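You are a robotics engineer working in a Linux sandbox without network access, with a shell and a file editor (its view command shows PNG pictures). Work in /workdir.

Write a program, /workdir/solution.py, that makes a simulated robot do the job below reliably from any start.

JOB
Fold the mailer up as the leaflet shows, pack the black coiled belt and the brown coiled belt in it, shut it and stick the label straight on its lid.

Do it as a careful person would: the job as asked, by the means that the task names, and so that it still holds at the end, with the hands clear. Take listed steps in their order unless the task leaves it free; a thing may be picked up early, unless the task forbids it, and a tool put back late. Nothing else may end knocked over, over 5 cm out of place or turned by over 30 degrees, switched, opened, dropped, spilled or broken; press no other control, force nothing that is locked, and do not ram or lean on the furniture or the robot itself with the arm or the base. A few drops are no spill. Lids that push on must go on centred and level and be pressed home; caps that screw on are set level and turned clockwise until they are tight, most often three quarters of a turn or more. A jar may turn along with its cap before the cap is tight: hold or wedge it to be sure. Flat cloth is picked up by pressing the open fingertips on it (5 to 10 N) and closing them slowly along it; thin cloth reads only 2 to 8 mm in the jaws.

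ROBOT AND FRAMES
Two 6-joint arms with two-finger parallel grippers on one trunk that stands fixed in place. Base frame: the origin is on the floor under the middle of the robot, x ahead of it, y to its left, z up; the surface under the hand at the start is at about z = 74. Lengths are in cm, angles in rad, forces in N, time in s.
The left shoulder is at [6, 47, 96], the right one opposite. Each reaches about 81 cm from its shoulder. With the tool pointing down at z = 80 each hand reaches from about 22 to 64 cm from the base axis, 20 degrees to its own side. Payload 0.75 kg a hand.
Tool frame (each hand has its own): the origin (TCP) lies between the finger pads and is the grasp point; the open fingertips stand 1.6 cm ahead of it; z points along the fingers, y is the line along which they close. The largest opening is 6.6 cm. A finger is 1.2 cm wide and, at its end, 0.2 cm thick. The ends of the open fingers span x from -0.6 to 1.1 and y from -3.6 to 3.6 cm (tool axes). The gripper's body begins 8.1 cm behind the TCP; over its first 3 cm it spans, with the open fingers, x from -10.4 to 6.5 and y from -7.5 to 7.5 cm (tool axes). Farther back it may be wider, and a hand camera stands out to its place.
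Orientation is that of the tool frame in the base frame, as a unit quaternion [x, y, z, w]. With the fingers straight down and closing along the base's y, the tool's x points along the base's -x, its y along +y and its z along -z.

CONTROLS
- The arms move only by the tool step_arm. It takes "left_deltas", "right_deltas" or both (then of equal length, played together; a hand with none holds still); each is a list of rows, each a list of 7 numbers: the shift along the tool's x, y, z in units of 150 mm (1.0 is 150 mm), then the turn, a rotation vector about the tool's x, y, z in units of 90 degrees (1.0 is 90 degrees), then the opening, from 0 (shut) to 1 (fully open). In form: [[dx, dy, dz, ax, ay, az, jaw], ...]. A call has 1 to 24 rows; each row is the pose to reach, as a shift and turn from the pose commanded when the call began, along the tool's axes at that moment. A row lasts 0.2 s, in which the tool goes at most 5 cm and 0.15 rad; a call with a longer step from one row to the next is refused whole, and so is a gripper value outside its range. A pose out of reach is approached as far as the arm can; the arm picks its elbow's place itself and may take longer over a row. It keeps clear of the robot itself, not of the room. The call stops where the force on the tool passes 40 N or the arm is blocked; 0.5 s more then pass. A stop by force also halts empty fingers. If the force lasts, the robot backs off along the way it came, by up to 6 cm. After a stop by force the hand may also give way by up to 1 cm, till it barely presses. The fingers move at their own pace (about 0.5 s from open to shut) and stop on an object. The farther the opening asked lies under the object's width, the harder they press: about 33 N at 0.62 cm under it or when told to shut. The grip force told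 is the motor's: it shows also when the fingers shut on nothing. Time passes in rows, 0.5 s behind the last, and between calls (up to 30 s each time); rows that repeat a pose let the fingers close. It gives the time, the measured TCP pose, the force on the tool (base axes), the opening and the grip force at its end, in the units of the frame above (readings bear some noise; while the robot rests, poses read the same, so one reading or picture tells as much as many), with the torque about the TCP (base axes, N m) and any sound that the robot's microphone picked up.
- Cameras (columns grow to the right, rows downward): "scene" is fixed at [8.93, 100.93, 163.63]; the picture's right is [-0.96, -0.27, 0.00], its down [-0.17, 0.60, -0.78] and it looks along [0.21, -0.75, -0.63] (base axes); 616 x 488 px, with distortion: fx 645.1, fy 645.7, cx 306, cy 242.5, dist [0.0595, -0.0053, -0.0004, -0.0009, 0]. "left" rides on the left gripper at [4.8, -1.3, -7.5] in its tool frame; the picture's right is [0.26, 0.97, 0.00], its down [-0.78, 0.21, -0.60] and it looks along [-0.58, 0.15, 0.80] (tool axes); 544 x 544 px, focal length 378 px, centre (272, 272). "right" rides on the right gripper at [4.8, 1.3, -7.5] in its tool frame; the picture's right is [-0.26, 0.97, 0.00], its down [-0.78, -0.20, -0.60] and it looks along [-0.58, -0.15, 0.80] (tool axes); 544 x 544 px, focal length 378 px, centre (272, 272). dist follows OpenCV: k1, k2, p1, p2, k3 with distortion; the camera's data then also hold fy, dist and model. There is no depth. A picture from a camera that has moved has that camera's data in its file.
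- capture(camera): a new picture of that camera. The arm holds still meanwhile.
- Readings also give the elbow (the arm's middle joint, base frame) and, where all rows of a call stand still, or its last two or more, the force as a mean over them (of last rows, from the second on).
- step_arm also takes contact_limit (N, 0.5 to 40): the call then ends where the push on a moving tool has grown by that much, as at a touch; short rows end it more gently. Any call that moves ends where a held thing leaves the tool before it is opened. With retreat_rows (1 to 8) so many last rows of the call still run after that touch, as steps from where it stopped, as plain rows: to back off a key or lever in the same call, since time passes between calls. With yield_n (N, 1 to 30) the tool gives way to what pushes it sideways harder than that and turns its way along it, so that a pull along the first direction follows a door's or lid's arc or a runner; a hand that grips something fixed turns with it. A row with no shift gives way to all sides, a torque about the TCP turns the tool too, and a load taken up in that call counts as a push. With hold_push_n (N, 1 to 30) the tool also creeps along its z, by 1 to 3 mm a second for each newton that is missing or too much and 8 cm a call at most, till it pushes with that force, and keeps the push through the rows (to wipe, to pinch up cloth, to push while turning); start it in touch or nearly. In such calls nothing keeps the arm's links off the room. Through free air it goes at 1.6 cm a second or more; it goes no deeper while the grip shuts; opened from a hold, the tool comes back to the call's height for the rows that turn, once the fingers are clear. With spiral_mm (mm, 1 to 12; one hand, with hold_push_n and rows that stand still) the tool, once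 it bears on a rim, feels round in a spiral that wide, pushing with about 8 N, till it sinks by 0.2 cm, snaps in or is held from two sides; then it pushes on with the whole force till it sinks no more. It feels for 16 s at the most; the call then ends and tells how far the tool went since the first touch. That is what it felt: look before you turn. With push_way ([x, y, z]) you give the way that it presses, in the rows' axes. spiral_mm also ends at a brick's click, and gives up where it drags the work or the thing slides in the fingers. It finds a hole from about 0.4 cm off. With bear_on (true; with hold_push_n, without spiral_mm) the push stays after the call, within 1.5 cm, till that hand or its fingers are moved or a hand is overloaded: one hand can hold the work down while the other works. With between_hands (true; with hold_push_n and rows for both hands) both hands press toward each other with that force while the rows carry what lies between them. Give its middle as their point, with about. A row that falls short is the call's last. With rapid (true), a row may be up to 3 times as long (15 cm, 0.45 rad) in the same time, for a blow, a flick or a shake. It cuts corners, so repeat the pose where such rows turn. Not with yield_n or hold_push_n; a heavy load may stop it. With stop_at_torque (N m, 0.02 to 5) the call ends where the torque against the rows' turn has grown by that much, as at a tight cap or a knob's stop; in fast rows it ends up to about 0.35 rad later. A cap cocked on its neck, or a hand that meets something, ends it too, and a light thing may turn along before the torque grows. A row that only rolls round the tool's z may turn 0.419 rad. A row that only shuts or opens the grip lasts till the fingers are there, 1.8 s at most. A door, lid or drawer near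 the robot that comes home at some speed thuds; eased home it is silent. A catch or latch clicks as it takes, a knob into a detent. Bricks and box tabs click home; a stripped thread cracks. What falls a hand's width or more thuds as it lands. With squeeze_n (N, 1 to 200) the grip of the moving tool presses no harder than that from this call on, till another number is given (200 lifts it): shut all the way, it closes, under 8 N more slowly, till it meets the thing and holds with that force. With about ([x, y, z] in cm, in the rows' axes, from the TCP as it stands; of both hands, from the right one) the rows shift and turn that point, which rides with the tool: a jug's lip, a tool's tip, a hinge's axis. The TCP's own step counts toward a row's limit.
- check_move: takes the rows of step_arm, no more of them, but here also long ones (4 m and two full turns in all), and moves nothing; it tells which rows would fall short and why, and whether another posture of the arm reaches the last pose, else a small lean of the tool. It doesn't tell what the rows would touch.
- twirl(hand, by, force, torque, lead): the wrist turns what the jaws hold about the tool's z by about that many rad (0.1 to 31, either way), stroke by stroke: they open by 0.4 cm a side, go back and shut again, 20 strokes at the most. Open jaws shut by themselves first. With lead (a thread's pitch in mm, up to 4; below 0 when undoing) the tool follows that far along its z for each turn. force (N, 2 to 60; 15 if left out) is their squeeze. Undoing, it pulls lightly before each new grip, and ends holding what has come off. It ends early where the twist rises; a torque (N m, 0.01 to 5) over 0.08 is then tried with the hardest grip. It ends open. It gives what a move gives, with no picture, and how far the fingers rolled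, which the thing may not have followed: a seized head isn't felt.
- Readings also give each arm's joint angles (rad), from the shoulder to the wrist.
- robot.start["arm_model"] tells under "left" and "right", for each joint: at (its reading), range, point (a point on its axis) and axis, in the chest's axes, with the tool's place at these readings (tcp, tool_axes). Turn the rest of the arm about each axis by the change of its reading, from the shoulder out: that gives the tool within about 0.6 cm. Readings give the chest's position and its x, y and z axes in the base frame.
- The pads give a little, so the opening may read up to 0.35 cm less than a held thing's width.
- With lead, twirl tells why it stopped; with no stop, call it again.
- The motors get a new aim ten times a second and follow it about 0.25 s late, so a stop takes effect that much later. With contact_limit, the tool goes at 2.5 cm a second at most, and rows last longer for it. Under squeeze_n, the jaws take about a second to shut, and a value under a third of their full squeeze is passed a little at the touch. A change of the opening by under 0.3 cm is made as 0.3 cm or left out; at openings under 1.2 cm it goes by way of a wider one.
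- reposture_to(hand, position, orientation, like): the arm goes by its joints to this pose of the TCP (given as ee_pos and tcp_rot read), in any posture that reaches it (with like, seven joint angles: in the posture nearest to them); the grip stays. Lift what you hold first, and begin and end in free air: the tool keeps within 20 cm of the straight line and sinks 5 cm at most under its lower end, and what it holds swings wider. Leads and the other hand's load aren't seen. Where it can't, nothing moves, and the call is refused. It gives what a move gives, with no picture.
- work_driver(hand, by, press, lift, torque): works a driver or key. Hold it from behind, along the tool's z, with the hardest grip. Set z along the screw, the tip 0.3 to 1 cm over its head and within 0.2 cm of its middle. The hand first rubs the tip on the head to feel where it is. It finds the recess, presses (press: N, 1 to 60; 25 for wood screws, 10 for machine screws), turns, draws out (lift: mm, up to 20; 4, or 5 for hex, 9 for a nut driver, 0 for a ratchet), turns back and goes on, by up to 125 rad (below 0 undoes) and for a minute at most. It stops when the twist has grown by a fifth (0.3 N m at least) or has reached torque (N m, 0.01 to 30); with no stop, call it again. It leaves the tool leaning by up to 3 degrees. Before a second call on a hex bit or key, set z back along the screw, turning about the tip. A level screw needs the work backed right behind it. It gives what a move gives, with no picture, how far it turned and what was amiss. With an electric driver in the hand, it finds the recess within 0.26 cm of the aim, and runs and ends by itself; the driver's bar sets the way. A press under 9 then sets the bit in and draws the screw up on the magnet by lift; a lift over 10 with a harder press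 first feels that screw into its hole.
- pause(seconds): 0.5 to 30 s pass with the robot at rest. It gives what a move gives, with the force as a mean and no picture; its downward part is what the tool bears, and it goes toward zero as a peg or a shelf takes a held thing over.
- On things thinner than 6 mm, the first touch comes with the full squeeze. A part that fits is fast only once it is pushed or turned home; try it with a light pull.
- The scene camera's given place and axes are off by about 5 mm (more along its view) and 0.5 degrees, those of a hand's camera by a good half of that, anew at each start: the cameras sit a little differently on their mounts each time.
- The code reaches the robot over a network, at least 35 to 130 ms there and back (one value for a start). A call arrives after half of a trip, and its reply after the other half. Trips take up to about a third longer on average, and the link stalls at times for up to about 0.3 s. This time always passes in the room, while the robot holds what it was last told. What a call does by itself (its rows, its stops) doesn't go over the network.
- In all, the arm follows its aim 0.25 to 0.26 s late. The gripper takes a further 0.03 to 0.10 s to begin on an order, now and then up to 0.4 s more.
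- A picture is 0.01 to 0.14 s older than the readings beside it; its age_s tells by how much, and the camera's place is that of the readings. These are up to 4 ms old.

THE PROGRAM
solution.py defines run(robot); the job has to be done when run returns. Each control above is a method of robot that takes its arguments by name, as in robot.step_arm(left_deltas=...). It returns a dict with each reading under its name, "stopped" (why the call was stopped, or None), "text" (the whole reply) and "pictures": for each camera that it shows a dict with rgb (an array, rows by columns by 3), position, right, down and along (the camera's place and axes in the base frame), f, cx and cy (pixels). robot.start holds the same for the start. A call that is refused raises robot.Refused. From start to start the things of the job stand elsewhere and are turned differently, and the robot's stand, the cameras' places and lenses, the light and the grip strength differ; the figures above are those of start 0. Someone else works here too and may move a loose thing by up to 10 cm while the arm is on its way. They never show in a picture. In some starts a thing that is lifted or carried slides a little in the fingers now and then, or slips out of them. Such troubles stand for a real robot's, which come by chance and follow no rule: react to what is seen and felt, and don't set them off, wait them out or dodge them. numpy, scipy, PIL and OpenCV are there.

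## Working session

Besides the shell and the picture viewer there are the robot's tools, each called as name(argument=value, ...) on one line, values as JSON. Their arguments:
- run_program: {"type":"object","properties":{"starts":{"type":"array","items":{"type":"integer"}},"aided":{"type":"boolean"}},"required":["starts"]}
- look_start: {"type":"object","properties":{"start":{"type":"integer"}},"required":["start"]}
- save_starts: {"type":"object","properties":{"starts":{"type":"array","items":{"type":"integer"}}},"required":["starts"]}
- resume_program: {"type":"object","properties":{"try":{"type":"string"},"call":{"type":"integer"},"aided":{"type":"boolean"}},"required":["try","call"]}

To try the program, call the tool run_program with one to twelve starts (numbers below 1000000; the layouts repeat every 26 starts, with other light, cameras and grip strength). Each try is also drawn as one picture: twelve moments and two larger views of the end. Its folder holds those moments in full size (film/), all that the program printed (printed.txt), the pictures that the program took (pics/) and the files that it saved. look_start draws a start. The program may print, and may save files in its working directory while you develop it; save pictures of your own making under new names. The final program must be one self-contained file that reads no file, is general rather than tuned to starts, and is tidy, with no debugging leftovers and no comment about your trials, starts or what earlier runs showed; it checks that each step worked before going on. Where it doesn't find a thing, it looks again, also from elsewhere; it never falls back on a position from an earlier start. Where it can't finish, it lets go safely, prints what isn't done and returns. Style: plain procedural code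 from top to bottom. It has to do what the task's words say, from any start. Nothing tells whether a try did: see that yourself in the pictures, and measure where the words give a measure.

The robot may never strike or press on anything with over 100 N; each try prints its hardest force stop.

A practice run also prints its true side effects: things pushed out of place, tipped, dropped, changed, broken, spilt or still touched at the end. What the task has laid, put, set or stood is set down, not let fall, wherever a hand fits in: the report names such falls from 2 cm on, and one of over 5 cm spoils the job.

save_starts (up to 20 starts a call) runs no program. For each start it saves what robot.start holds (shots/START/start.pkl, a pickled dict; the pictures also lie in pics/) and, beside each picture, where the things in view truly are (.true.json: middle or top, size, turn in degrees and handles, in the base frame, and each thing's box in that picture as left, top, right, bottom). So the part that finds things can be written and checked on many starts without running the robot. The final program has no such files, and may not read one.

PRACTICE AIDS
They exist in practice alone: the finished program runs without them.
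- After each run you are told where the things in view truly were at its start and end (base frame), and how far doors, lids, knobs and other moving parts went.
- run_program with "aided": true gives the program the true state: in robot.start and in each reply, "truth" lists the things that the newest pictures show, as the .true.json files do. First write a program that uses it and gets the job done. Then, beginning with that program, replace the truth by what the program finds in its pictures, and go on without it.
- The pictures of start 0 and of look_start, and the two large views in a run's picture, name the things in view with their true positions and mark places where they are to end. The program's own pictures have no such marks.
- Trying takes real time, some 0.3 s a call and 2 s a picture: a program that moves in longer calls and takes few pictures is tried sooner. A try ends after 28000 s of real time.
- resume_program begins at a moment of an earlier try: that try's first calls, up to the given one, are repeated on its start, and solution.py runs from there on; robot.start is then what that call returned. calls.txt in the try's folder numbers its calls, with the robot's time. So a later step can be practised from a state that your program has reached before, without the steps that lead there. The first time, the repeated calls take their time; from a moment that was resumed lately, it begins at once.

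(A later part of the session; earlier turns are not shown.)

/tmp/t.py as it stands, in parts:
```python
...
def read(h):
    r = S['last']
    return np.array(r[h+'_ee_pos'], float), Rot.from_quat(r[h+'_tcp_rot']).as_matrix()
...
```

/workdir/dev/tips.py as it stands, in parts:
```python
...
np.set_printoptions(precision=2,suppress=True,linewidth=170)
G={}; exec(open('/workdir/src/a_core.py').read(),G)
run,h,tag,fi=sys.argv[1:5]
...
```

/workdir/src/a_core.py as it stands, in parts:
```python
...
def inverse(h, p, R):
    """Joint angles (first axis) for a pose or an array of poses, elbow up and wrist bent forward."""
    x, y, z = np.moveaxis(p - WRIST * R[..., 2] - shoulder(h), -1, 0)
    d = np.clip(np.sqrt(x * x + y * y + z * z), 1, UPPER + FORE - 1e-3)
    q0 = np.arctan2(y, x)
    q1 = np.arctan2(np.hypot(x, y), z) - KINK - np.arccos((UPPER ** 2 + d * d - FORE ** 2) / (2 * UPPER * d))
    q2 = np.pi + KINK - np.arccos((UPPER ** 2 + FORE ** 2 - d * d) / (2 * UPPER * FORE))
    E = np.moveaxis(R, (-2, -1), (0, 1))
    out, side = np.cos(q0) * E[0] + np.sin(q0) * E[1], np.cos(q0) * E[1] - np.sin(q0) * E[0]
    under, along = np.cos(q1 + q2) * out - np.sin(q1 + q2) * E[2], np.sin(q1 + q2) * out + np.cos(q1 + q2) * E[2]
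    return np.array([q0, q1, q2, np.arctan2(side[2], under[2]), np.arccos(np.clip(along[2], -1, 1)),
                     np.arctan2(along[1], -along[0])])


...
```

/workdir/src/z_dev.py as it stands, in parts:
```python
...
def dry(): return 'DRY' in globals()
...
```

```bash
cd /workdir && python3 - <<'E'
s=open('/workdir/src/a_core.py').read()
s=s.replace("    E = np.moveaxis(R, (-2, -1), (0, 1))\n","    E = np.moveaxis(np.broadcast_to(R, (*x.shape, 3, 3)), (-2, -1), (0, 1))\n")
open('/workdir/src/a_core.py','w').write(s)
E
cat > dev/alldry.sh <<'E'
#!/bin/bash
cd /workdir; export OMP_NUM_THREADS=1 OPENBLAS_NUM_THREADS=1; mkdir -p tmp/dry
L=${@:-$(seq 0 25)}
printf '%s\n' $L | xargs -P 2 -I{} sh -c 'python3 dev/dry.py {} -v > tmp/dry/{}.txt 2>&1'
for k in $L; do grep -v '>>' tmp/dry/$k.txt | grep -v '^calls' | sed 's/fold_mailer\///; s/  */ /g; s/== layout/==/' | cut -c1-140; done
E
chmod +x dev/alldry.sh; pkill -f dry.py; dev/alldry.sh
```

```text
== 0
 !! SLACK hold/touch_down/travel right -0.0 [34.67 -1.67 78.86] [0.98 0.6 1.8 0.48 0.15 0.85]
 !! SLACK raise_back_wall/hold/touch_down right -0.04 [34.67 -1.67 77.06] [0.98 0.65 1.8 0.65 0.11 0.68]
 !! SLACK raise_back_wall/hold right -0.06 [34.67 -1.67 75.51] [0.98 0.69 1.79 0.88 0.09 0.44]
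 !! SLACK raise_back_wall right -0.06 [34.67 -1.67 75.51] [0.98 0.69 1.79 0.88 0.09 0.44]
 !! SLACK pick_up_back_wall/release/lift_off right -0.0 [34.67 2.33 75.51] [1.03 0.76 1.63 0.26 0.15 1.1 ]
 ** press_side_wall/travel t=357 heard : click
 ** press_side_wall/travel t=358 heard : click
 ** build_side/press_side_wall t=361 heard : click
 ** press_side_wall/lift_off t=363 heard : click
 !! HANDS build_side/roll_side_wall right 0.5
 ** press_side_wall/travel t=589 heard : click
 ** press_side_wall/travel t=591 heard : click
 ** build_side/press_side_wall t=594 heard : click
 ** press_side_wall/lift_off t=596 heard : click
== 1
 !! CARD pick_up_belt/sight_belt/travel -0.2 [ 58.41 -10.35 74.14]
 !! CARD move_belt/pick_up_belt/travel -0.2 [ 58.41 -10.35 74.14]
 !! CARD move_belt/move_belt/pick_up_belt -0.2 [ 58.41 -10.35 74.14]
 !! CARD move_belt/move_belt/travel -0.2 [ 58.41 -10.35 74.14]
 !! CARD move_belt/move_belt/set_down_belt -0.2 [ 58.41 -10.35 74.14]
 !! CARD move_belt/move_belt/lift_off -0.2 [ 58.41 -10.35 74.14]
 !! CARD move_belt/park/travel -0.2 [ 58.41 -10.35 74.14]
 !! SLACK hold/touch_down/travel right -0.09 [ 41.25 -12.23 78.86] [0.76 0.52 1.98 1.04 0.06 0.3 ]
 !! CARD hold/touch_down/travel -0.2 [ 58.41 -10.35 74.14]
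 !! SLACK raise_back_wall/hold/touch_down right -0.09 [ 41.25 -12.23 77.06] [ 0.76 0.56 1.98 1.79 0.06 -0.45]
 !! CARD raise_back_wall/hold/touch_down -0.2 [ 58.41 -10.35 74.14]
 !! SLACK raise_back_wall/hold right -0.07 [ 41.25 -12.23 75.51] [ 0.76 0.61 1.97 2.3 0.08 -0.96]
 !! CARD raise_back_wall/hold -0.2 [ 58.41 -10.35 74.14]
 !! SLACK raise_back_wall right -0.38 [39.59 -8.89 75.51] [ 0.85 0.63 1.92 2.98 0.02 -1.57]
 !! CARD raise_back_wall 0.2 [41.84 27.83 74.14]
 !! CARD raise_back_wall/travel 0.2 [41.84 27.83 74.14]
 !! CARD pry/touch_down/travel 0.2 [41.84 27.83 74.14]
 !! CARD pick_up_back_wall/pry/touch_down 0.2 [41.84 27.83 74.14]
 !! CARD raise_back_wall/pick_up_back_wall/pry 0.2 [41.84 27.83 74.14]
 !! SLACK scoop/touch_down/travel left -0.05 [42.74 16.39 80.24] [-0.52 1.2 0.62 -0.49 2.01 0.23]
 !! CARD scoop/touch_down/travel 0.2 [41.84 27.83 74.14]
 !! SLACK pick_up_back_wall/scoop/touch_down left -0.09 [42.74 16.39 78.44] [-0.52 1.24 0.6 -0.48 1.99 0.24]
 !! CARD pick_up_back_wall/scoop/touch_down 0.2 [41.84 27.83 74.14]
 !! SLACK raise_back_wall/pick_up_back_wall/scoop left -0.13 [42.43 15.94 76.89] [-0.53 1.28 0.59 -0.48 1.96 0.24]
 !! CARD raise_back_wall/pick_up_back_wall/scoop 0.2 [41.84 27.83 74.14]
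 !! SLACK raise_back_wall/pick_up_back_wall left -0.13 [41.75 14.93 76.39] [-0.55 1.28 0.59 -0.5 1.95 0.23]
 !! CARD raise_back_wall/pick_up_back_wall 0.2 [41.84 27.83 74.14]
 !! CARD pick_up_back_wall/release/lift_off 0.2 [41.84 27.83 74.14]
 !! CARD pick_up_back_wall/park/travel 0.2 [41.84 27.83 74.14]
 ** press_side_wall/travel t=404 heard : click
 ** build_side/press_side_wall t=406 heard : click
 ** press_side_wall/lift_off t=408 heard : click
 !! HANDS build_side/roll_side_wall right 0.5
 ** press_side_wall/travel t=638 heard : click
 ** press_side_wall/travel t=638 heard : click
 ** build_side/press_side_wall t=641 heard : click
 ** press_side_wall/lift_off t=643 heard : click
== 2
 ** press_side_wall/travel t=441 heard : click
 ** press_side_wall/travel t=442 heard : click
 ** build_side/press_side_wall t=445 heard : click
 ** press_side_wall/lift_off t=447 heard : click
 !! HANDS build_side/roll_side_wall right 0.5
 ** press_side_wall/travel t=673 heard : click
 ** press_side_wall/travel t=674 heard : click
 ** build_side/press_side_wall t=677 heard : click
 ** press_side_wall/lift_off t=679 heard : click
== 3
 !! SLACK hold/touch_down/travel right -0.08 [39.02 -7.67 78.86] [0.87 0.55 1.9 0.16 0.07 1.24]
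 !! SLACK raise_back_wall/hold/touch_down right -0.12 [39.02 -7.67 77.06] [0.87 0.6 1.9 0.39 0.03 1.01]
 !! SLACK raise_back_wall/hold right -0.14 [39.02 -7.67 75.51] [ 0.87 0.64 1.89 2.17 0.01 -0.76]
 !! SLACK raise_back_wall right -0.15 [38.74 -6.84 75.51] [0.89 0.65 1.87 0.23 0. 1.19]
 !! SLACK pick_up_back_wall/scoop/touch_down left 0.02 [43.06 20.27 78.44] [-0.45 1.13 0.83 -0.44 1.89 0.33]
 !! SLACK raise_back_wall/pick_up_back_wall/scoop left -0.01 [42.77 19.8 76.89] [-0.46 1.16 0.83 -0.44 1.87 0.33]
 !! SLACK raise_back_wall/pick_up_back_wall left -0.02 [42.12 18.77 76.39] [-0.48 1.17 0.83 -0.45 1.85 0.32]
 ** press_side_wall/travel t=377 heard : click
 ** build_side/press_side_wall t=380 heard : click
 ** press_side_wall/lift_off t=382 heard : click
 !! HANDS build_side/roll_side_wall right 0.5
 ** press_side_wall/travel t=607 heard : click
 ** press_side_wall/travel t=608 heard : click
 ** build_side/press_side_wall t=611 heard : click
 ** press_side_wall/lift_off t=613 heard : click
== 4
 !! SLACK raise_back_wall/hold/touch_down right -0.0 [34.6 1.45 75.51] [1.01 0.74 1.66 0.57 0.15 0.74]
 !! SLACK raise_back_wall/hold right -0.0 [34.6 1.45 75.51] [1.01 0.74 1.66 0.57 0.15 0.74]
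 !! SLACK raise_back_wall right -0.0 [34.6 1.45 75.51] [1.01 0.74 1.66 0.57 0.15 0.74]
 ** press_side_wall/travel t=419 heard : click
 ** build_side/press_side_wall t=422 heard : click
 ** press_side_wall/lift_off t=424 heard : click
 !! HANDS build_side/roll_side_wall right 0.5
 ** press_side_wall/travel t=654 heard : click
 ** press_side_wall/travel t=655 heard : click
 ** build_side/press_side_wall t=658 heard : click
 ** press_side_wall/lift_off t=660 heard : click
== 5
 ** press_side_wall/travel t=392 heard : click
 ** build_side/press_side_wall t=395 heard : click
 ** press_side_wall/lift_off t=397 heard : click
 !! HANDS build_side/roll_side_wall right 0.5
 ** press_side_wall/travel t=605 heard : click
 ** press_side_wall/travel t=606 heard : click
 ** build_side/press_side_wall t=609 heard : click
 ** press_side_wall/lift_off t=611 heard : click
== 6
 !! CARD pick_up_belt/sight_belt/travel -0.2 [62.41 -5.61 74.14]
 !! CARD move_belt/pick_up_belt/travel -0.2 [62.41 -5.61 74.14]
 !! CARD move_belt/move_belt/pick_up_belt -0.2 [62.41 -5.61 74.14]
 !! CARD move_belt/move_belt/travel -0.2 [62.41 -5.61 74.14]
 !! CARD move_belt/move_belt/set_down_belt -0.2 [62.41 -5.61 74.14]
 !! CARD move_belt/move_belt/lift_off -0.2 [62.41 -5.61 74.14]
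 !! CARD move_belt/park/travel -0.2 [62.41 -5.61 74.14]
 !! CARD hold/touch_down/travel -0.2 [62.41 -5.61 74.14]
 !! CARD raise_back_wall/hold/touch_down -0.2 [62.41 -5.61 74.14]
 !! CARD raise_back_wall/hold -0.2 [62.41 -5.61 74.14]
 ** press_side_wall/travel t=387 heard : click
 ** press_side_wall/travel t=388 heard : click
 ** build_side/press_side_wall t=391 heard : click
 ** press_side_wall/lift_off t=393 heard : click
 !! HANDS build_side/roll_side_wall right 0.5
 ** press_side_wall/travel t=589 heard : click
 ** press_side_wall/travel t=590 heard : click
 ** build_side/press_side_wall t=593 heard : click
 ** press_side_wall/lift_off t=595 heard : click
== 7
 ** press_side_wall/travel t=380 heard : click
 ** build_side/press_side_wall t=383 heard : click
 ** press_side_wall/lift_off t=385 heard : click
 !! HANDS build_side/roll_side_wall right 0.5
 ** press_side_wall/travel t=601 heard : click
 ** press_side_wall/travel t=603 heard : click
 ** build_side/press_side_wall t=605 heard : click
 ** press_side_wall/lift_off t=607 heard : click
 !! ROOM fold_lid_flaps/release/let_go left 0.3 [15.62 14.15 85.34]
== 8
 !! SLACK hold/touch_down/travel right -0.06 [ 34.15 -10.44 78.86] [ 0.95 0.45 2.12 -1.97 0.09 -2.77]
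 !! SLACK raise_back_wall/hold/touch_down right -0.03 [ 34.15 -10.44 77.06] [ 0.95 0.5 2.11 -2.35 0.12 -2.39]
 !! SLACK raise_back_wall/hold right 0.0 [ 34.15 -10.44 75.51] [ 0.95 0.55 2.11 -2.54 0.15 -2.2 ]
 !! SLACK raise_back_wall right -0.19 [34.15 -4.31 75.51] [ 1.04 0.64 1.89 -1.52 0.14 3.14]
 !! CARD raise_back_wall -0.2 [41.88 23.44 74.14]
 !! CARD raise_back_wall/travel -0.2 [41.88 23.44 74.14]
 !! CARD pry/touch_down/travel -0.2 [41.88 23.44 74.14]
 !! ROOM pick_up_back_wall/pry/touch_down left -0.2 [45.09 26.6 75.24]
 !! CARD pick_up_back_wall/pry/touch_down -0.2 [41.88 23.44 74.14]
 !! ROOM raise_back_wall/pick_up_back_wall/pry left -0.2 [44.55 25.88 73.69]
 !! CARD raise_back_wall/pick_up_back_wall/pry -0.2 [41.88 23.44 74.14]
 !! CARD scoop/touch_down/travel -0.2 [41.88 23.44 74.14]
 !! ROOM pick_up_back_wall/scoop/touch_down left -0.2 [44.76 26.64 75.36]
 !! CARD pick_up_back_wall/scoop/touch_down -0.2 [41.88 23.44 74.14]
 !! SLACK pick_up_back_wall/scoop/touch_down left -0.01 [44.28 24.67 76.89] [-0.39 1.16 0.82 -0.33 1.92 0.47]
 !! SLACK raise_back_wall/pick_up_back_wall/scoop left -0.01 [43.95 24.23 76.89] [-0.4 1.16 0.84 -0.34 1.91 0.46]
 !! ROOM raise_back_wall/pick_up_back_wall/scoop left -0.2 [41.64 23.8 75.65]
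 !! CARD raise_back_wall/pick_up_back_wall/scoop -0.2 [41.88 23.44 74.14]
 !! SLACK raise_back_wall/pick_up_back_wall left -0.0 [43.22 23.25 76.39] [-0.42 1.15 0.86 -0.35 1.89 0.45]
 !! ROOM raise_back_wall/pick_up_back_wall left -0.2 [41.64 23.8 75.65]
 !! CARD raise_back_wall/pick_up_back_wall -0.2 [41.8 23.33 75.26]
 !! CARD pick_up_back_wall/release/lift_off -0.2 [41.8 23.33 75.26]
 !! CARD pick_up_back_wall/park/travel -0.2 [41.8 23.33 75.26]
 !! ROOM raise_back_wall left 0.2 [41.97 23.61 76.14]
 ** press_side_wall/travel t=448 heard : click
 ** press_side_wall/travel t=449 heard : click
 ** build_side/press_side_wall t=452 heard : click
 ** press_side_wall/lift_off t=454 heard : click
 !! HANDS build_side/roll_side_wall right 0.5
 ** press_side_wall/travel t=659 heard : click
 ** build_side/press_side_wall t=662 heard : click
 ** press_side_wall/lift_off t=664 heard : click
== 9
 ** press_side_wall/travel t=397 heard : click
 ** press_side_wall/travel t=398 heard : click
 ** build_side/press_side_wall t=401 heard : click
 ** press_side_wall/lift_off t=403 heard : click
 !! HANDS build_side/roll_side_wall right 0.5
 ** press_side_wall/travel t=628 heard : click
 ** press_side_wall/travel t=629 heard : click
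 ** build_side/press_side_wall t=632 heard : click
 ** press_side_wall/lift_off t=634 heard : click
== 10
 !! SLACK hold/touch_down/travel right -0.02 [40.23 -6.64 78.86] [0.84 0.59 1.83 0.54 0.13 0.79]
 !! SLACK raise_back_wall/hold/touch_down right -0.05 [40.23 -6.64 77.06] [0.84 0.63 1.83 0.76 0.1 0.57]
 !! SLACK raise_back_wall/hold right -0.07 [40.23 -6.64 75.51] [0.84 0.67 1.82 1.07 0.08 0.25]
 !! SLACK raise_back_wall right -0.08 [39.73 -5.31 75.51] [0.87 0.69 1.79 0.76 0.07 0.59]
 !! ROOM raise_back_wall left 0.5 [45.36 30.23 75.99]
 ** press_side_wall/travel t=377 heard : click
 ** press_side_wall/travel t=378 heard : click
 ** build_side/press_side_wall t=381 heard : click
 ** press_side_wall/lift_off t=383 heard : click
 !! HANDS build_side/roll_side_wall right 0.5
 ** press_side_wall/travel t=581 heard : click
 ** press_side_wall/travel t=582 heard : click
 ** build_side/press_side_wall t=585 heard : click
 ** press_side_wall/lift_off t=587 heard : click
== 11
 !! CARD pick_up_belt/sight_belt/travel -0.2 [59.37 -5.28 74.14]
 !! CARD move_belt/pick_up_belt/travel -0.2 [59.37 -5.28 74.14]
 !! CARD move_belt/move_belt/pick_up_belt -0.2 [59.37 -5.28 74.14]
 !! CARD move_belt/move_belt/travel -0.2 [59.37 -5.28 74.14]
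 !! CARD move_belt/move_belt/set_down_belt -0.2 [59.37 -5.28 74.14]
 !! CARD move_belt/move_belt/lift_off -0.2 [59.37 -5.28 74.14]
 !! CARD move_belt/park/travel -0.2 [59.37 -5.28 74.14]
 !! CARD hold/touch_down/travel -0.2 [59.37 -5.28 74.14]
 !! CARD raise_back_wall/hold/touch_down -0.2 [59.37 -5.28 74.14]
 !! CARD raise_back_wall/hold -0.2 [59.37 -5.28 74.14]
 ** press_side_wall/travel t=393 heard : click
 ** press_side_wall/travel t=394 heard : click
 ** build_side/press_side_wall t=397 heard : click
 ** press_side_wall/lift_off t=399 heard : click
 !! HANDS build_side/roll_side_wall right 0.5
 ** press_side_wall/travel t=615 heard : click
 ** press_side_wall/travel t=616 heard : click
 ** build_side/press_side_wall t=619 heard : click
 ** press_side_wall/lift_off t=621 heard : click
== 12
 ** press_side_wall/travel t=380 heard : click
 ** press_side_wall/travel t=381 heard : click
 ** build_side/press_side_wall t=384 heard : click
 ** press_side_wall/lift_off t=386 heard : click
 !! HANDS build_side/roll_side_wall right 0.5
 ** press_side_wall/travel t=617 heard : click
 ** press_side_wall/travel t=618 heard : click
 ** build_side/press_side_wall t=621 heard : click
 ** press_side_wall/lift_off t=623 heard : click
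== 13
 ** press_side_wall/travel t=368 heard : click
 ** press_side_wall/travel t=369 heard : click
 ** build_side/press_side_wall t=371 heard : click
 ** press_side_wall/lift_off t=373 heard : click
 !! HANDS build_side/roll_side_wall right 0.5
 ** press_side_wall/travel t=587 heard : click
 ** press_side_wall/travel t=589 heard : click
 ** build_side/press_side_wall t=591 heard : click
 ** press_side_wall/lift_off t=593 heard : click
== 14
 !! CARD pick_up_belt/sight_belt/travel 0.2 [52.48 -8.91 74.14]
 !! CARD move_belt/pick_up_belt/travel 0.2 [52.48 -8.91 74.14]
 !! CARD move_belt/move_belt/pick_up_belt 0.2 [52.48 -8.91 74.14]
 !! CARD move_belt/move_belt/travel 0.2 [52.48 -8.91 74.14]
 !! CARD move_belt/move_belt/set_down_belt 0.2 [52.48 -8.91 74.14]
 !! CARD move_belt/move_belt/lift_off 0.2 [52.48 -8.91 74.14]
 !! CARD move_belt/park/travel 0.2 [52.48 -8.91 74.14]
 !! CARD hold/touch_down/travel 0.2 [52.48 -8.91 74.14]
 !! CARD raise_back_wall/hold/touch_down 0.2 [52.48 -8.91 74.14]
 !! SLACK raise_back_wall/hold/touch_down right 0.01 [37.89 0.93 75.51] [0.98 0.77 1.6 0.12 0.16 1.27]
 !! SLACK raise_back_wall/hold right 0.01 [37.89 0.93 75.51] [0.98 0.77 1.6 0.12 0.16 1.27]
 !! CARD raise_back_wall/hold 0.2 [52.48 -8.91 74.14]
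 !! SLACK raise_back_wall right 0.01 [37.89 0.93 75.51] [0.98 0.77 1.6 0.12 0.16 1.27]
 !! ROOM stand_front_wall right -0.2 [ 46.63 -15.02 80.32]
 ** press_side_wall/travel t=417 heard : click
 ** press_side_wall/travel t=418 heard : click
 ** build_side/press_side_wall t=421 heard : click
 ** press_side_wall/lift_off t=423 heard : click
 !! HANDS build_side/roll_side_wall right 0.5
 ** press_side_wall/travel t=631 heard : click
 ** press_side_wall/travel t=632 heard : click
 ** build_side/press_side_wall t=635 heard : click
 ** press_side_wall/lift_off t=637 heard : click
== 15
 ** press_side_wall/travel t=405 heard : click
 ** build_side/press_side_wall t=408 heard : click
 ** press_side_wall/lift_off t=410 heard : click
 !! HANDS build_side/roll_side_wall right 0.5
 ** press_side_wall/travel t=640 heard : click
 ** press_side_wall/travel t=641 heard : click
 ** build_side/press_side_wall t=644 heard : click
 ** press_side_wall/lift_off t=646 heard : click
 !! SLACK stick_label/peel_label right -0.01 [ 36.08 -24.29 87.83] [ 0.72 -0.01 2.45 -1.47 0.14 0.06]
== 16
 !! CARD hold/touch_down/travel -0.2 [58.78 1.54 74.14]
 !! CARD raise_back_wall/hold/touch_down -0.2 [58.78 1.54 74.14]
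 !! CARD raise_back_wall/hold -0.2 [58.78 1.54 74.14]
 ** press_side_wall/travel t=356 heard : click
 ** press_side_wall/travel t=357 heard : click
 ** build_side/press_side_wall t=360 heard : click
 ** press_side_wall/lift_off t=362 heard : click
 !! HANDS build_side/roll_side_wall right 0.5
 ** press_side_wall/travel t=569 heard : click
 ** press_side_wall/travel t=570 heard : click
 ** build_side/press_side_wall t=573 heard : click
 ** press_side_wall/lift_off t=575 heard : click
== 17
 ** press_side_wall/travel t=359 heard : click
 ** build_side/press_side_wall t=362 heard : click
 ** press_side_wall/lift_off t=364 heard : click
 !! HANDS build_side/roll_side_wall right 0.5
 ** press_side_wall/travel t=588 heard : click
 ** press_side_wall/travel t=589 heard : click
 ** build_side/press_side_wall t=592 heard : click
 ** press_side_wall/lift_off t=594 heard : click
== 18
 !! CARD pick_up_belt/sight_belt/travel -0.2 [59.12 -4.7 74.14]
 !! CARD move_belt/pick_up_belt/travel -0.2 [59.12 -4.7 74.14]
 !! CARD move_belt/move_belt/pick_up_belt -0.2 [59.12 -4.7 74.14]
 !! CARD move_belt/move_belt/travel -0.2 [59.12 -4.7 74.14]
 !! CARD move_belt/move_belt/set_down_belt -0.2 [59.12 -4.7 74.14]
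 !! CARD move_belt/move_belt/lift_off -0.2 [59.12 -4.7 74.14]
 !! CARD move_belt/park/travel -0.2 [59.12 -4.7 74.14]
 !! SLACK hold/touch_down/travel right -0.02 [38.65 -4.55 78.86] [0.9 0.6 1.8 0.34 0.13 1.02]
 !! CARD hold/touch_down/travel -0.2 [59.12 -4.7 74.14]
 !! SLACK raise_back_wall/hold/touch_down right -0.06 [38.65 -4.55 77.06] [0.9 0.64 1.8 0.49 0.09 0.87]
 !! CARD raise_back_wall/hold/touch_down -0.2 [59.12 -4.7 74.14]
 !! SLACK raise_back_wall/hold right -0.08 [38.65 -4.55 75.51] [0.9 0.68 1.79 0.72 0.07 0.63]
 !! CARD raise_back_wall/hold -0.2 [59.12 -4.7 74.14]
 !! SLACK raise_back_wall right -0.08 [38.65 -4.55 75.51] [0.9 0.68 1.79 0.72 0.07 0.63]
 ** press_side_wall/travel t=378 heard : click
 ** press_side_wall/travel t=379 heard : click
 ** build_side/press_side_wall t=381 heard : click
 ** press_side_wall/lift_off t=383 heard : click
 !! HANDS build_side/roll_side_wall right 0.5
 ** press_side_wall/travel t=592 heard : click
 ** press_side_wall/travel t=593 heard : click
 ** build_side/press_side_wall t=596 heard : click
 ** press_side_wall/lift_off t=598 heard : click
 !! SLACK peel_label/pinch/travel right 0.02 [ 47.4 -32.67 89. ] [ 0.41 0.12 2.27 -1.7 0.17 0.3 ]
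 !! SLACK stick_label/peel_label right -0.01 [ 52.33 -31.8 88.17] [ 0.37 0.26 2.09 -1.48 0.14 0.05]
== 19
 !! SLACK hold/touch_down/travel right -0.05 [41.9 14.15 78.86] [1.02 1.2 0.58 0.11 0.76 1.23]
 !! CARD hold/touch_down/travel 0.2 [45.86 38.81 74.14]
 !! SLACK raise_back_wall/hold/touch_down right -0.08 [41.9 14.15 77.06] [1.02 1.23 0.57 0.11 0.73 1.23]
 !! CARD raise_back_wall/hold/touch_down 0.2 [45.86 38.81 74.14]
 !! SLACK raise_back_wall/hold right -0.12 [41.9 14.15 75.51] [1.02 1.27 0.56 0.12 0.71 1.22]
 !! CARD raise_back_wall/hold 0.2 [45.86 38.81 74.14]
 !! SLACK raise_back_wall right -0.12 [41.9 14.15 75.51] [1.02 1.27 0.56 0.12 0.71 1.22]
 ** press_side_wall/travel t=373 heard : click
 ** build_side/press_side_wall t=376 heard : click
 ** press_side_wall/lift_off t=378 heard : click
 !! HANDS build_side/roll_side_wall right 0.5
 ** press_side_wall/travel t=606 heard : click
 ** press_side_wall/travel t=607 heard : click
 ** build_side/press_side_wall t=610 heard : click
 ** press_side_wall/lift_off t=612 heard : click
== 20
 ** press_side_wall/travel t=354 heard : click
 ** press_side_wall/travel t=355 heard : click
 ** build_side/press_side_wall t=358 heard : click
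 ** press_side_wall/lift_off t=360 heard : click
 !! HANDS build_side/roll_side_wall right 0.5
 ** press_side_wall/travel t=584 heard : click
 ** press_side_wall/travel t=585 heard : click
 ** build_side/press_side_wall t=588 heard : click
 ** press_side_wall/lift_off t=590 heard : click
== 21
 !! SLACK hold/touch_down/travel right -0.04 [30.39 -0.57 78.86] [ 1.11 0.58 1.85 -0.52 0.11 2.01]
 !! SLACK raise_back_wall/hold/touch_down right -0.07 [30.39 -0.57 77.06] [ 1.11 0.62 1.85 -0.78 0.08 2.28]
 !! SLACK raise_back_wall/hold right -0.09 [30.39 -0.57 75.51] [ 1.11 0.66 1.84 -1.18 0.06 2.68]
 !! SLACK raise_back_wall right -0.09 [30.39 -0.57 75.51] [ 1.11 0.66 1.84 -1.18 0.06 2.68]
 !! CARD raise_back_wall 0.2 [52.86 11.99 74.14]
 !! CARD raise_back_wall/travel 0.2 [52.86 11.99 74.14]
 !! CARD pry/touch_down/travel 0.2 [52.86 11.99 74.14]
 !! CARD pick_up_back_wall/pry/touch_down 0.2 [52.86 11.99 74.14]
 !! CARD raise_back_wall/pick_up_back_wall/pry 0.2 [52.86 11.99 74.14]
 !! CARD scoop/touch_down/travel 0.2 [52.86 11.99 74.14]
 !! CARD pick_up_back_wall/scoop/touch_down 0.2 [52.86 11.99 74.14]
 !! CARD raise_back_wall/pick_up_back_wall/scoop 0.2 [52.86 11.99 74.14]
 !! CARD raise_back_wall/pick_up_back_wall 0.2 [52.86 11.99 74.14]
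 !! CARD pick_up_back_wall/release/lift_off 0.2 [52.86 11.99 74.14]
 !! CARD pick_up_back_wall/park/travel 0.2 [52.86 11.99 74.14]
 !! SLACK raise_back_wall/crease_back_wall left -0.06 [45.36 20.71 77.39] [-0.29 0.68 2.05 -1.9 0.82 3.01]
 ** press_side_wall/travel t=408 heard : click
 ** press_side_wall/travel t=409 heard : click
 ** build_side/press_side_wall t=412 heard : click
 ** press_side_wall/lift_off t=414 heard : click
 !! HANDS build_side/roll_side_wall right 0.5
 ** press_side_wall/travel t=646 heard : click
 ** press_side_wall/travel t=646 heard : click
 ** build_side/press_side_wall t=649 heard : click
 ** press_side_wall/lift_off t=651 heard : click
 !! ROOM fold_lid_flaps/release/let_go left 0.3 [15.59 19.39 85.34]
== 22
 !! CARD pick_up_belt/sight_belt/travel -0.2 [59.88 11.57 74.14]
 !! CARD move_belt/pick_up_belt/travel -0.2 [59.88 11.57 74.14]
 !! CARD move_belt/move_belt/pick_up_belt -0.2 [59.88 11.57 74.14]
 !! CARD move_belt/move_belt/travel -0.2 [59.88 11.57 74.14]
 !! CARD move_belt/move_belt/set_down_belt -0.2 [59.88 11.57 74.14]
 !! CARD move_belt/move_belt/lift_off -0.2 [59.88 11.57 74.14]
 !! CARD move_belt/park/travel -0.2 [59.88 11.57 74.14]
 !! SLACK hold/touch_down/travel right -0.23 [44.51 6.13 78.86] [0.78 1.38 0.21 0.59 1.35 0.14]
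 !! CARD hold/touch_down/travel -0.2 [59.88 11.57 74.14]
 !! SLACK raise_back_wall/hold/touch_down right -0.26 [44.51 6.13 77.06] [0.78 1.41 0.21 0.59 1.32 0.12]
 !! CARD raise_back_wall/hold/touch_down -0.2 [59.88 11.57 74.14]
 !! SLACK raise_back_wall/hold right -0.29 [44.51 6.13 75.51] [0.78 1.44 0.21 0.59 1.3 0.11]
 !! CARD raise_back_wall/hold -0.2 [59.88 11.57 74.14]
 !! SLACK raise_back_wall right -0.29 [44.51 6.13 75.52] [0.78 1.44 0.21 0.59 1.3 0.11]
 !! SLACK pick_up_back_wall/release/lift_off right -0.05 [40.51 7.13 75.52] [0.84 1.2 0.69 0.64 1.07 0. ]
 !! SLACK raise_back_wall/pick_up_back_wall left -0.18 [30.83 18.96 77.6 ] [-0.7 0.51 2.57 -2.78 0.87 2.79]
 !! SLACK raise_back_wall left -0.18 [30.83 18.96 77.6 ] [-0.7 0.51 2.57 -2.78 0.87 2.79]
 ** press_side_wall/travel t=380 heard : click
 ** build_side/press_side_wall t=383 heard : click
 ** press_side_wall/lift_off t=385 heard : click
 !! HANDS build_side/roll_side_wall right 0.5
 ** press_side_wall/travel t=599 heard : click
 ** press_side_wall/travel t=600 heard : click
 ** build_side/press_side_wall t=603 heard : click
 ** press_side_wall/lift_off t=605 heard : click
== 23
 ** press_side_wall/travel t=374 heard : click
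 ** press_side_wall/travel t=375 heard : click
 ** build_side/press_side_wall t=378 heard : click
 ** press_side_wall/lift_off t=380 heard : click
 !! HANDS build_side/roll_side_wall right 0.5
 ** press_side_wall/travel t=578 heard : click
 ** press_side_wall/travel t=579 heard : click
 ** build_side/press_side_wall t=582 heard : click
 ** press_side_wall/lift_off t=584 heard : click
== 24
 ** press_side_wall/travel t=360 heard : click
 ** press_side_wall/travel t=361 heard : click
 ** build_side/press_side_wall t=364 heard : click
 ** press_side_wall/lift_off t=366 heard : click
 !! HANDS build_side/roll_side_wall right 0.5
 ** press_side_wall/travel t=590 heard : click
 ** press_side_wall/travel t=591 heard : click
 ** build_side/press_side_wall t=594 heard : click
 ** press_side_wall/lift_off t=596 heard : click
== 25
 !! SLACK move_belt/pick_up_belt/travel right -1.09 [56.9 13.23 84.46] [0.85 1.28 0.21 0.1 1.21 2.82]
 !! SLACK move_belt/move_belt/pick_up_belt right -1.37 [58.73 15.34 82.16] [0.87 1.31 0.21 0. 1.19 3.14]
 !! SLACK move_belt/move_belt/travel right -1.36 [58.73 15.34 79.66] [0.87 1.34 0.21 0. 1.15 3.14]
 !! SLACK hold/touch_down/travel right -0.1 [ 38.64 -10.28 78.86] [ 0.96 0.53 1.95 -1.22 0.3 3.05]
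 !! SLACK raise_back_wall/hold/touch_down right -0.14 [ 38.64 -10.28 77.06] [ 0.96 0.58 1.95 -1.36 0.29 -3.09]
 !! SLACK raise_back_wall/hold right -0.01 [ 38.64 -10.28 75.51] [ 0.96 0.62 1.94 -1.48 0.28 -2.96]
 !! SLACK raise_back_wall right -0.01 [ 38.64 -10.28 75.51] [ 0.96 0.62 1.94 -1.48 0.28 -2.96]
 !! SLACK pick_up_back_wall/pry/touch_down left -0.0 [41.93 0.21 77.23] [-0.86 1.15 0.61 -0.16 1.4 0.16]
 !! SLACK raise_back_wall/pick_up_back_wall/pry left -0.03 [41.74 0.09 75.68] [-0.87 1.18 0.61 -0.16 1.37 0.16]
 !! SLACK scoop/touch_down/travel left -1.28 [42.3 -0.37 80.24] [-0.8 1.4 0.21 -0.47 2.25 0.23]
 !! SLACK pick_up_back_wall/scoop/touch_down left -1.28 [42.3 -0.37 78.44] [-0.8 1.43 0.21 -0.46 2.23 0.25]
 !! SLACK raise_back_wall/pick_up_back_wall/scoop left -1.29 [41.99 -0.57 77.2 ] [-0.8 1.44 0.21 -0.46 2.21 0.25]
 !! SLACK raise_back_wall/pick_up_back_wall left -1.27 [40.82 -1.34 76.39] [-0.82 1.45 0.21 -0.47 2.19 0.24]
 !! SLACK raise_back_wall left -0.29 [40.12 1.81 77.6 ] [-0.65 1.44 0.29 -0.88 1.76 1.59]
 ** press_side_wall/travel t=445 heard : click
 ** press_side_wall/travel t=446 heard : click
 ** build_side/press_side_wall t=449 heard : click
 ** press_side_wall/lift_off t=451 heard : click
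 !! HANDS build_side/roll_side_wall right 0.5
 ** press_side_wall/travel t=675 heard : click
 ** build_side/press_side_wall t=678 heard : click
 ** press_side_wall/lift_off t=680 heard : click
 !! SLACK press_label/touch_down/travel left -0.21 [46.67 1.51 84.95] [-0.84 1.22 0.21 0. 1.71 -1.46]
 !! SLACK stick_label/press_label/touch_down left -0.18 [46.67 1.51 83.15] [-0.84 1.25 0.21 0. 1.68 -1.46]
 !! SLACK stick_label/press_label left -0.17 [46.67 1.51 81.57] [-0.84 1.28 0.21 0. 1.66 -1.46]
 !! SLACK stick_label/press_label/lift_off left -0.2 [46.67 1.51 84.54] [-0.84 1.23 0.21 0. 1.7 -1.46]
```

```bash
cd /workdir; ls; wc -l src/*.py dev/*.py dev/*.sh; cat build.sh
```

```text
build.sh
dev
pics
runs
shots
solution.py
src
start0
tmp
   345 src/a_core.py
   208 src/b_vision.py
   222 src/c_setup.py
   201 src/d_room.py
    13 src/e_track.py
   160 src/f_hold.py
   254 src/g_fold.py
   133 src/h_pack.py
   118 src/i_shut.py
    78 src/y_main.py
   122 src/z_dev.py
    18 dev/aid.py
    58 dev/base0.py
    12 dev/crop.py
    48 dev/dry.py
    16 dev/e1.py
    23 dev/e10.py
    12 dev/e11.py
     9 dev/e12.py
    12 dev/e13.py
     8 dev/e14.py
    10 dev/e15.py
     9 dev/e16.py
    20 dev/e17.py
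    25 dev/e18.py
    13 dev/e19.py
    38 dev/e2.py
    20 dev/e3.py
    16 dev/e4.py
    17 dev/e5.py
    28 dev/e6.py
    16 dev/e7.py
     4 dev/e8.py
    28 dev/e9.py
     7 dev/f1.py
    18 dev/fing.py
    38 dev/fing2.py
    71 dev/fit0.py
    22 dev/fit1.py
    26 dev/fit2.py
    35 dev/fit3.py
    10 dev/foot.py
    15 dev/geo.py
    24 dev/kfit.py
    21 dev/kfit2.py
    19 dev/kfit3.py
    25 dev/kfit4.py
    23 dev/kin.py
    22 dev/lib.py
    18 dev/mkdry.py
     7 dev/mv.py
    31 dev/over.py
    28 dev/rect.py
    15 dev/s1.py
    29 dev/s2.py
    22 dev/search.py
    14 dev/sheet.py
    13 dev/tips.py
    28 dev/top.py
     5 dev/alldry.sh
  2900 total
#!/bin/bash
cd /workdir; cat src/[a-y]_*.py src/z_dev.py $1 > solution.py; python3 -c "import ast;ast.parse(open('/workdir/solution.py').read())"
```

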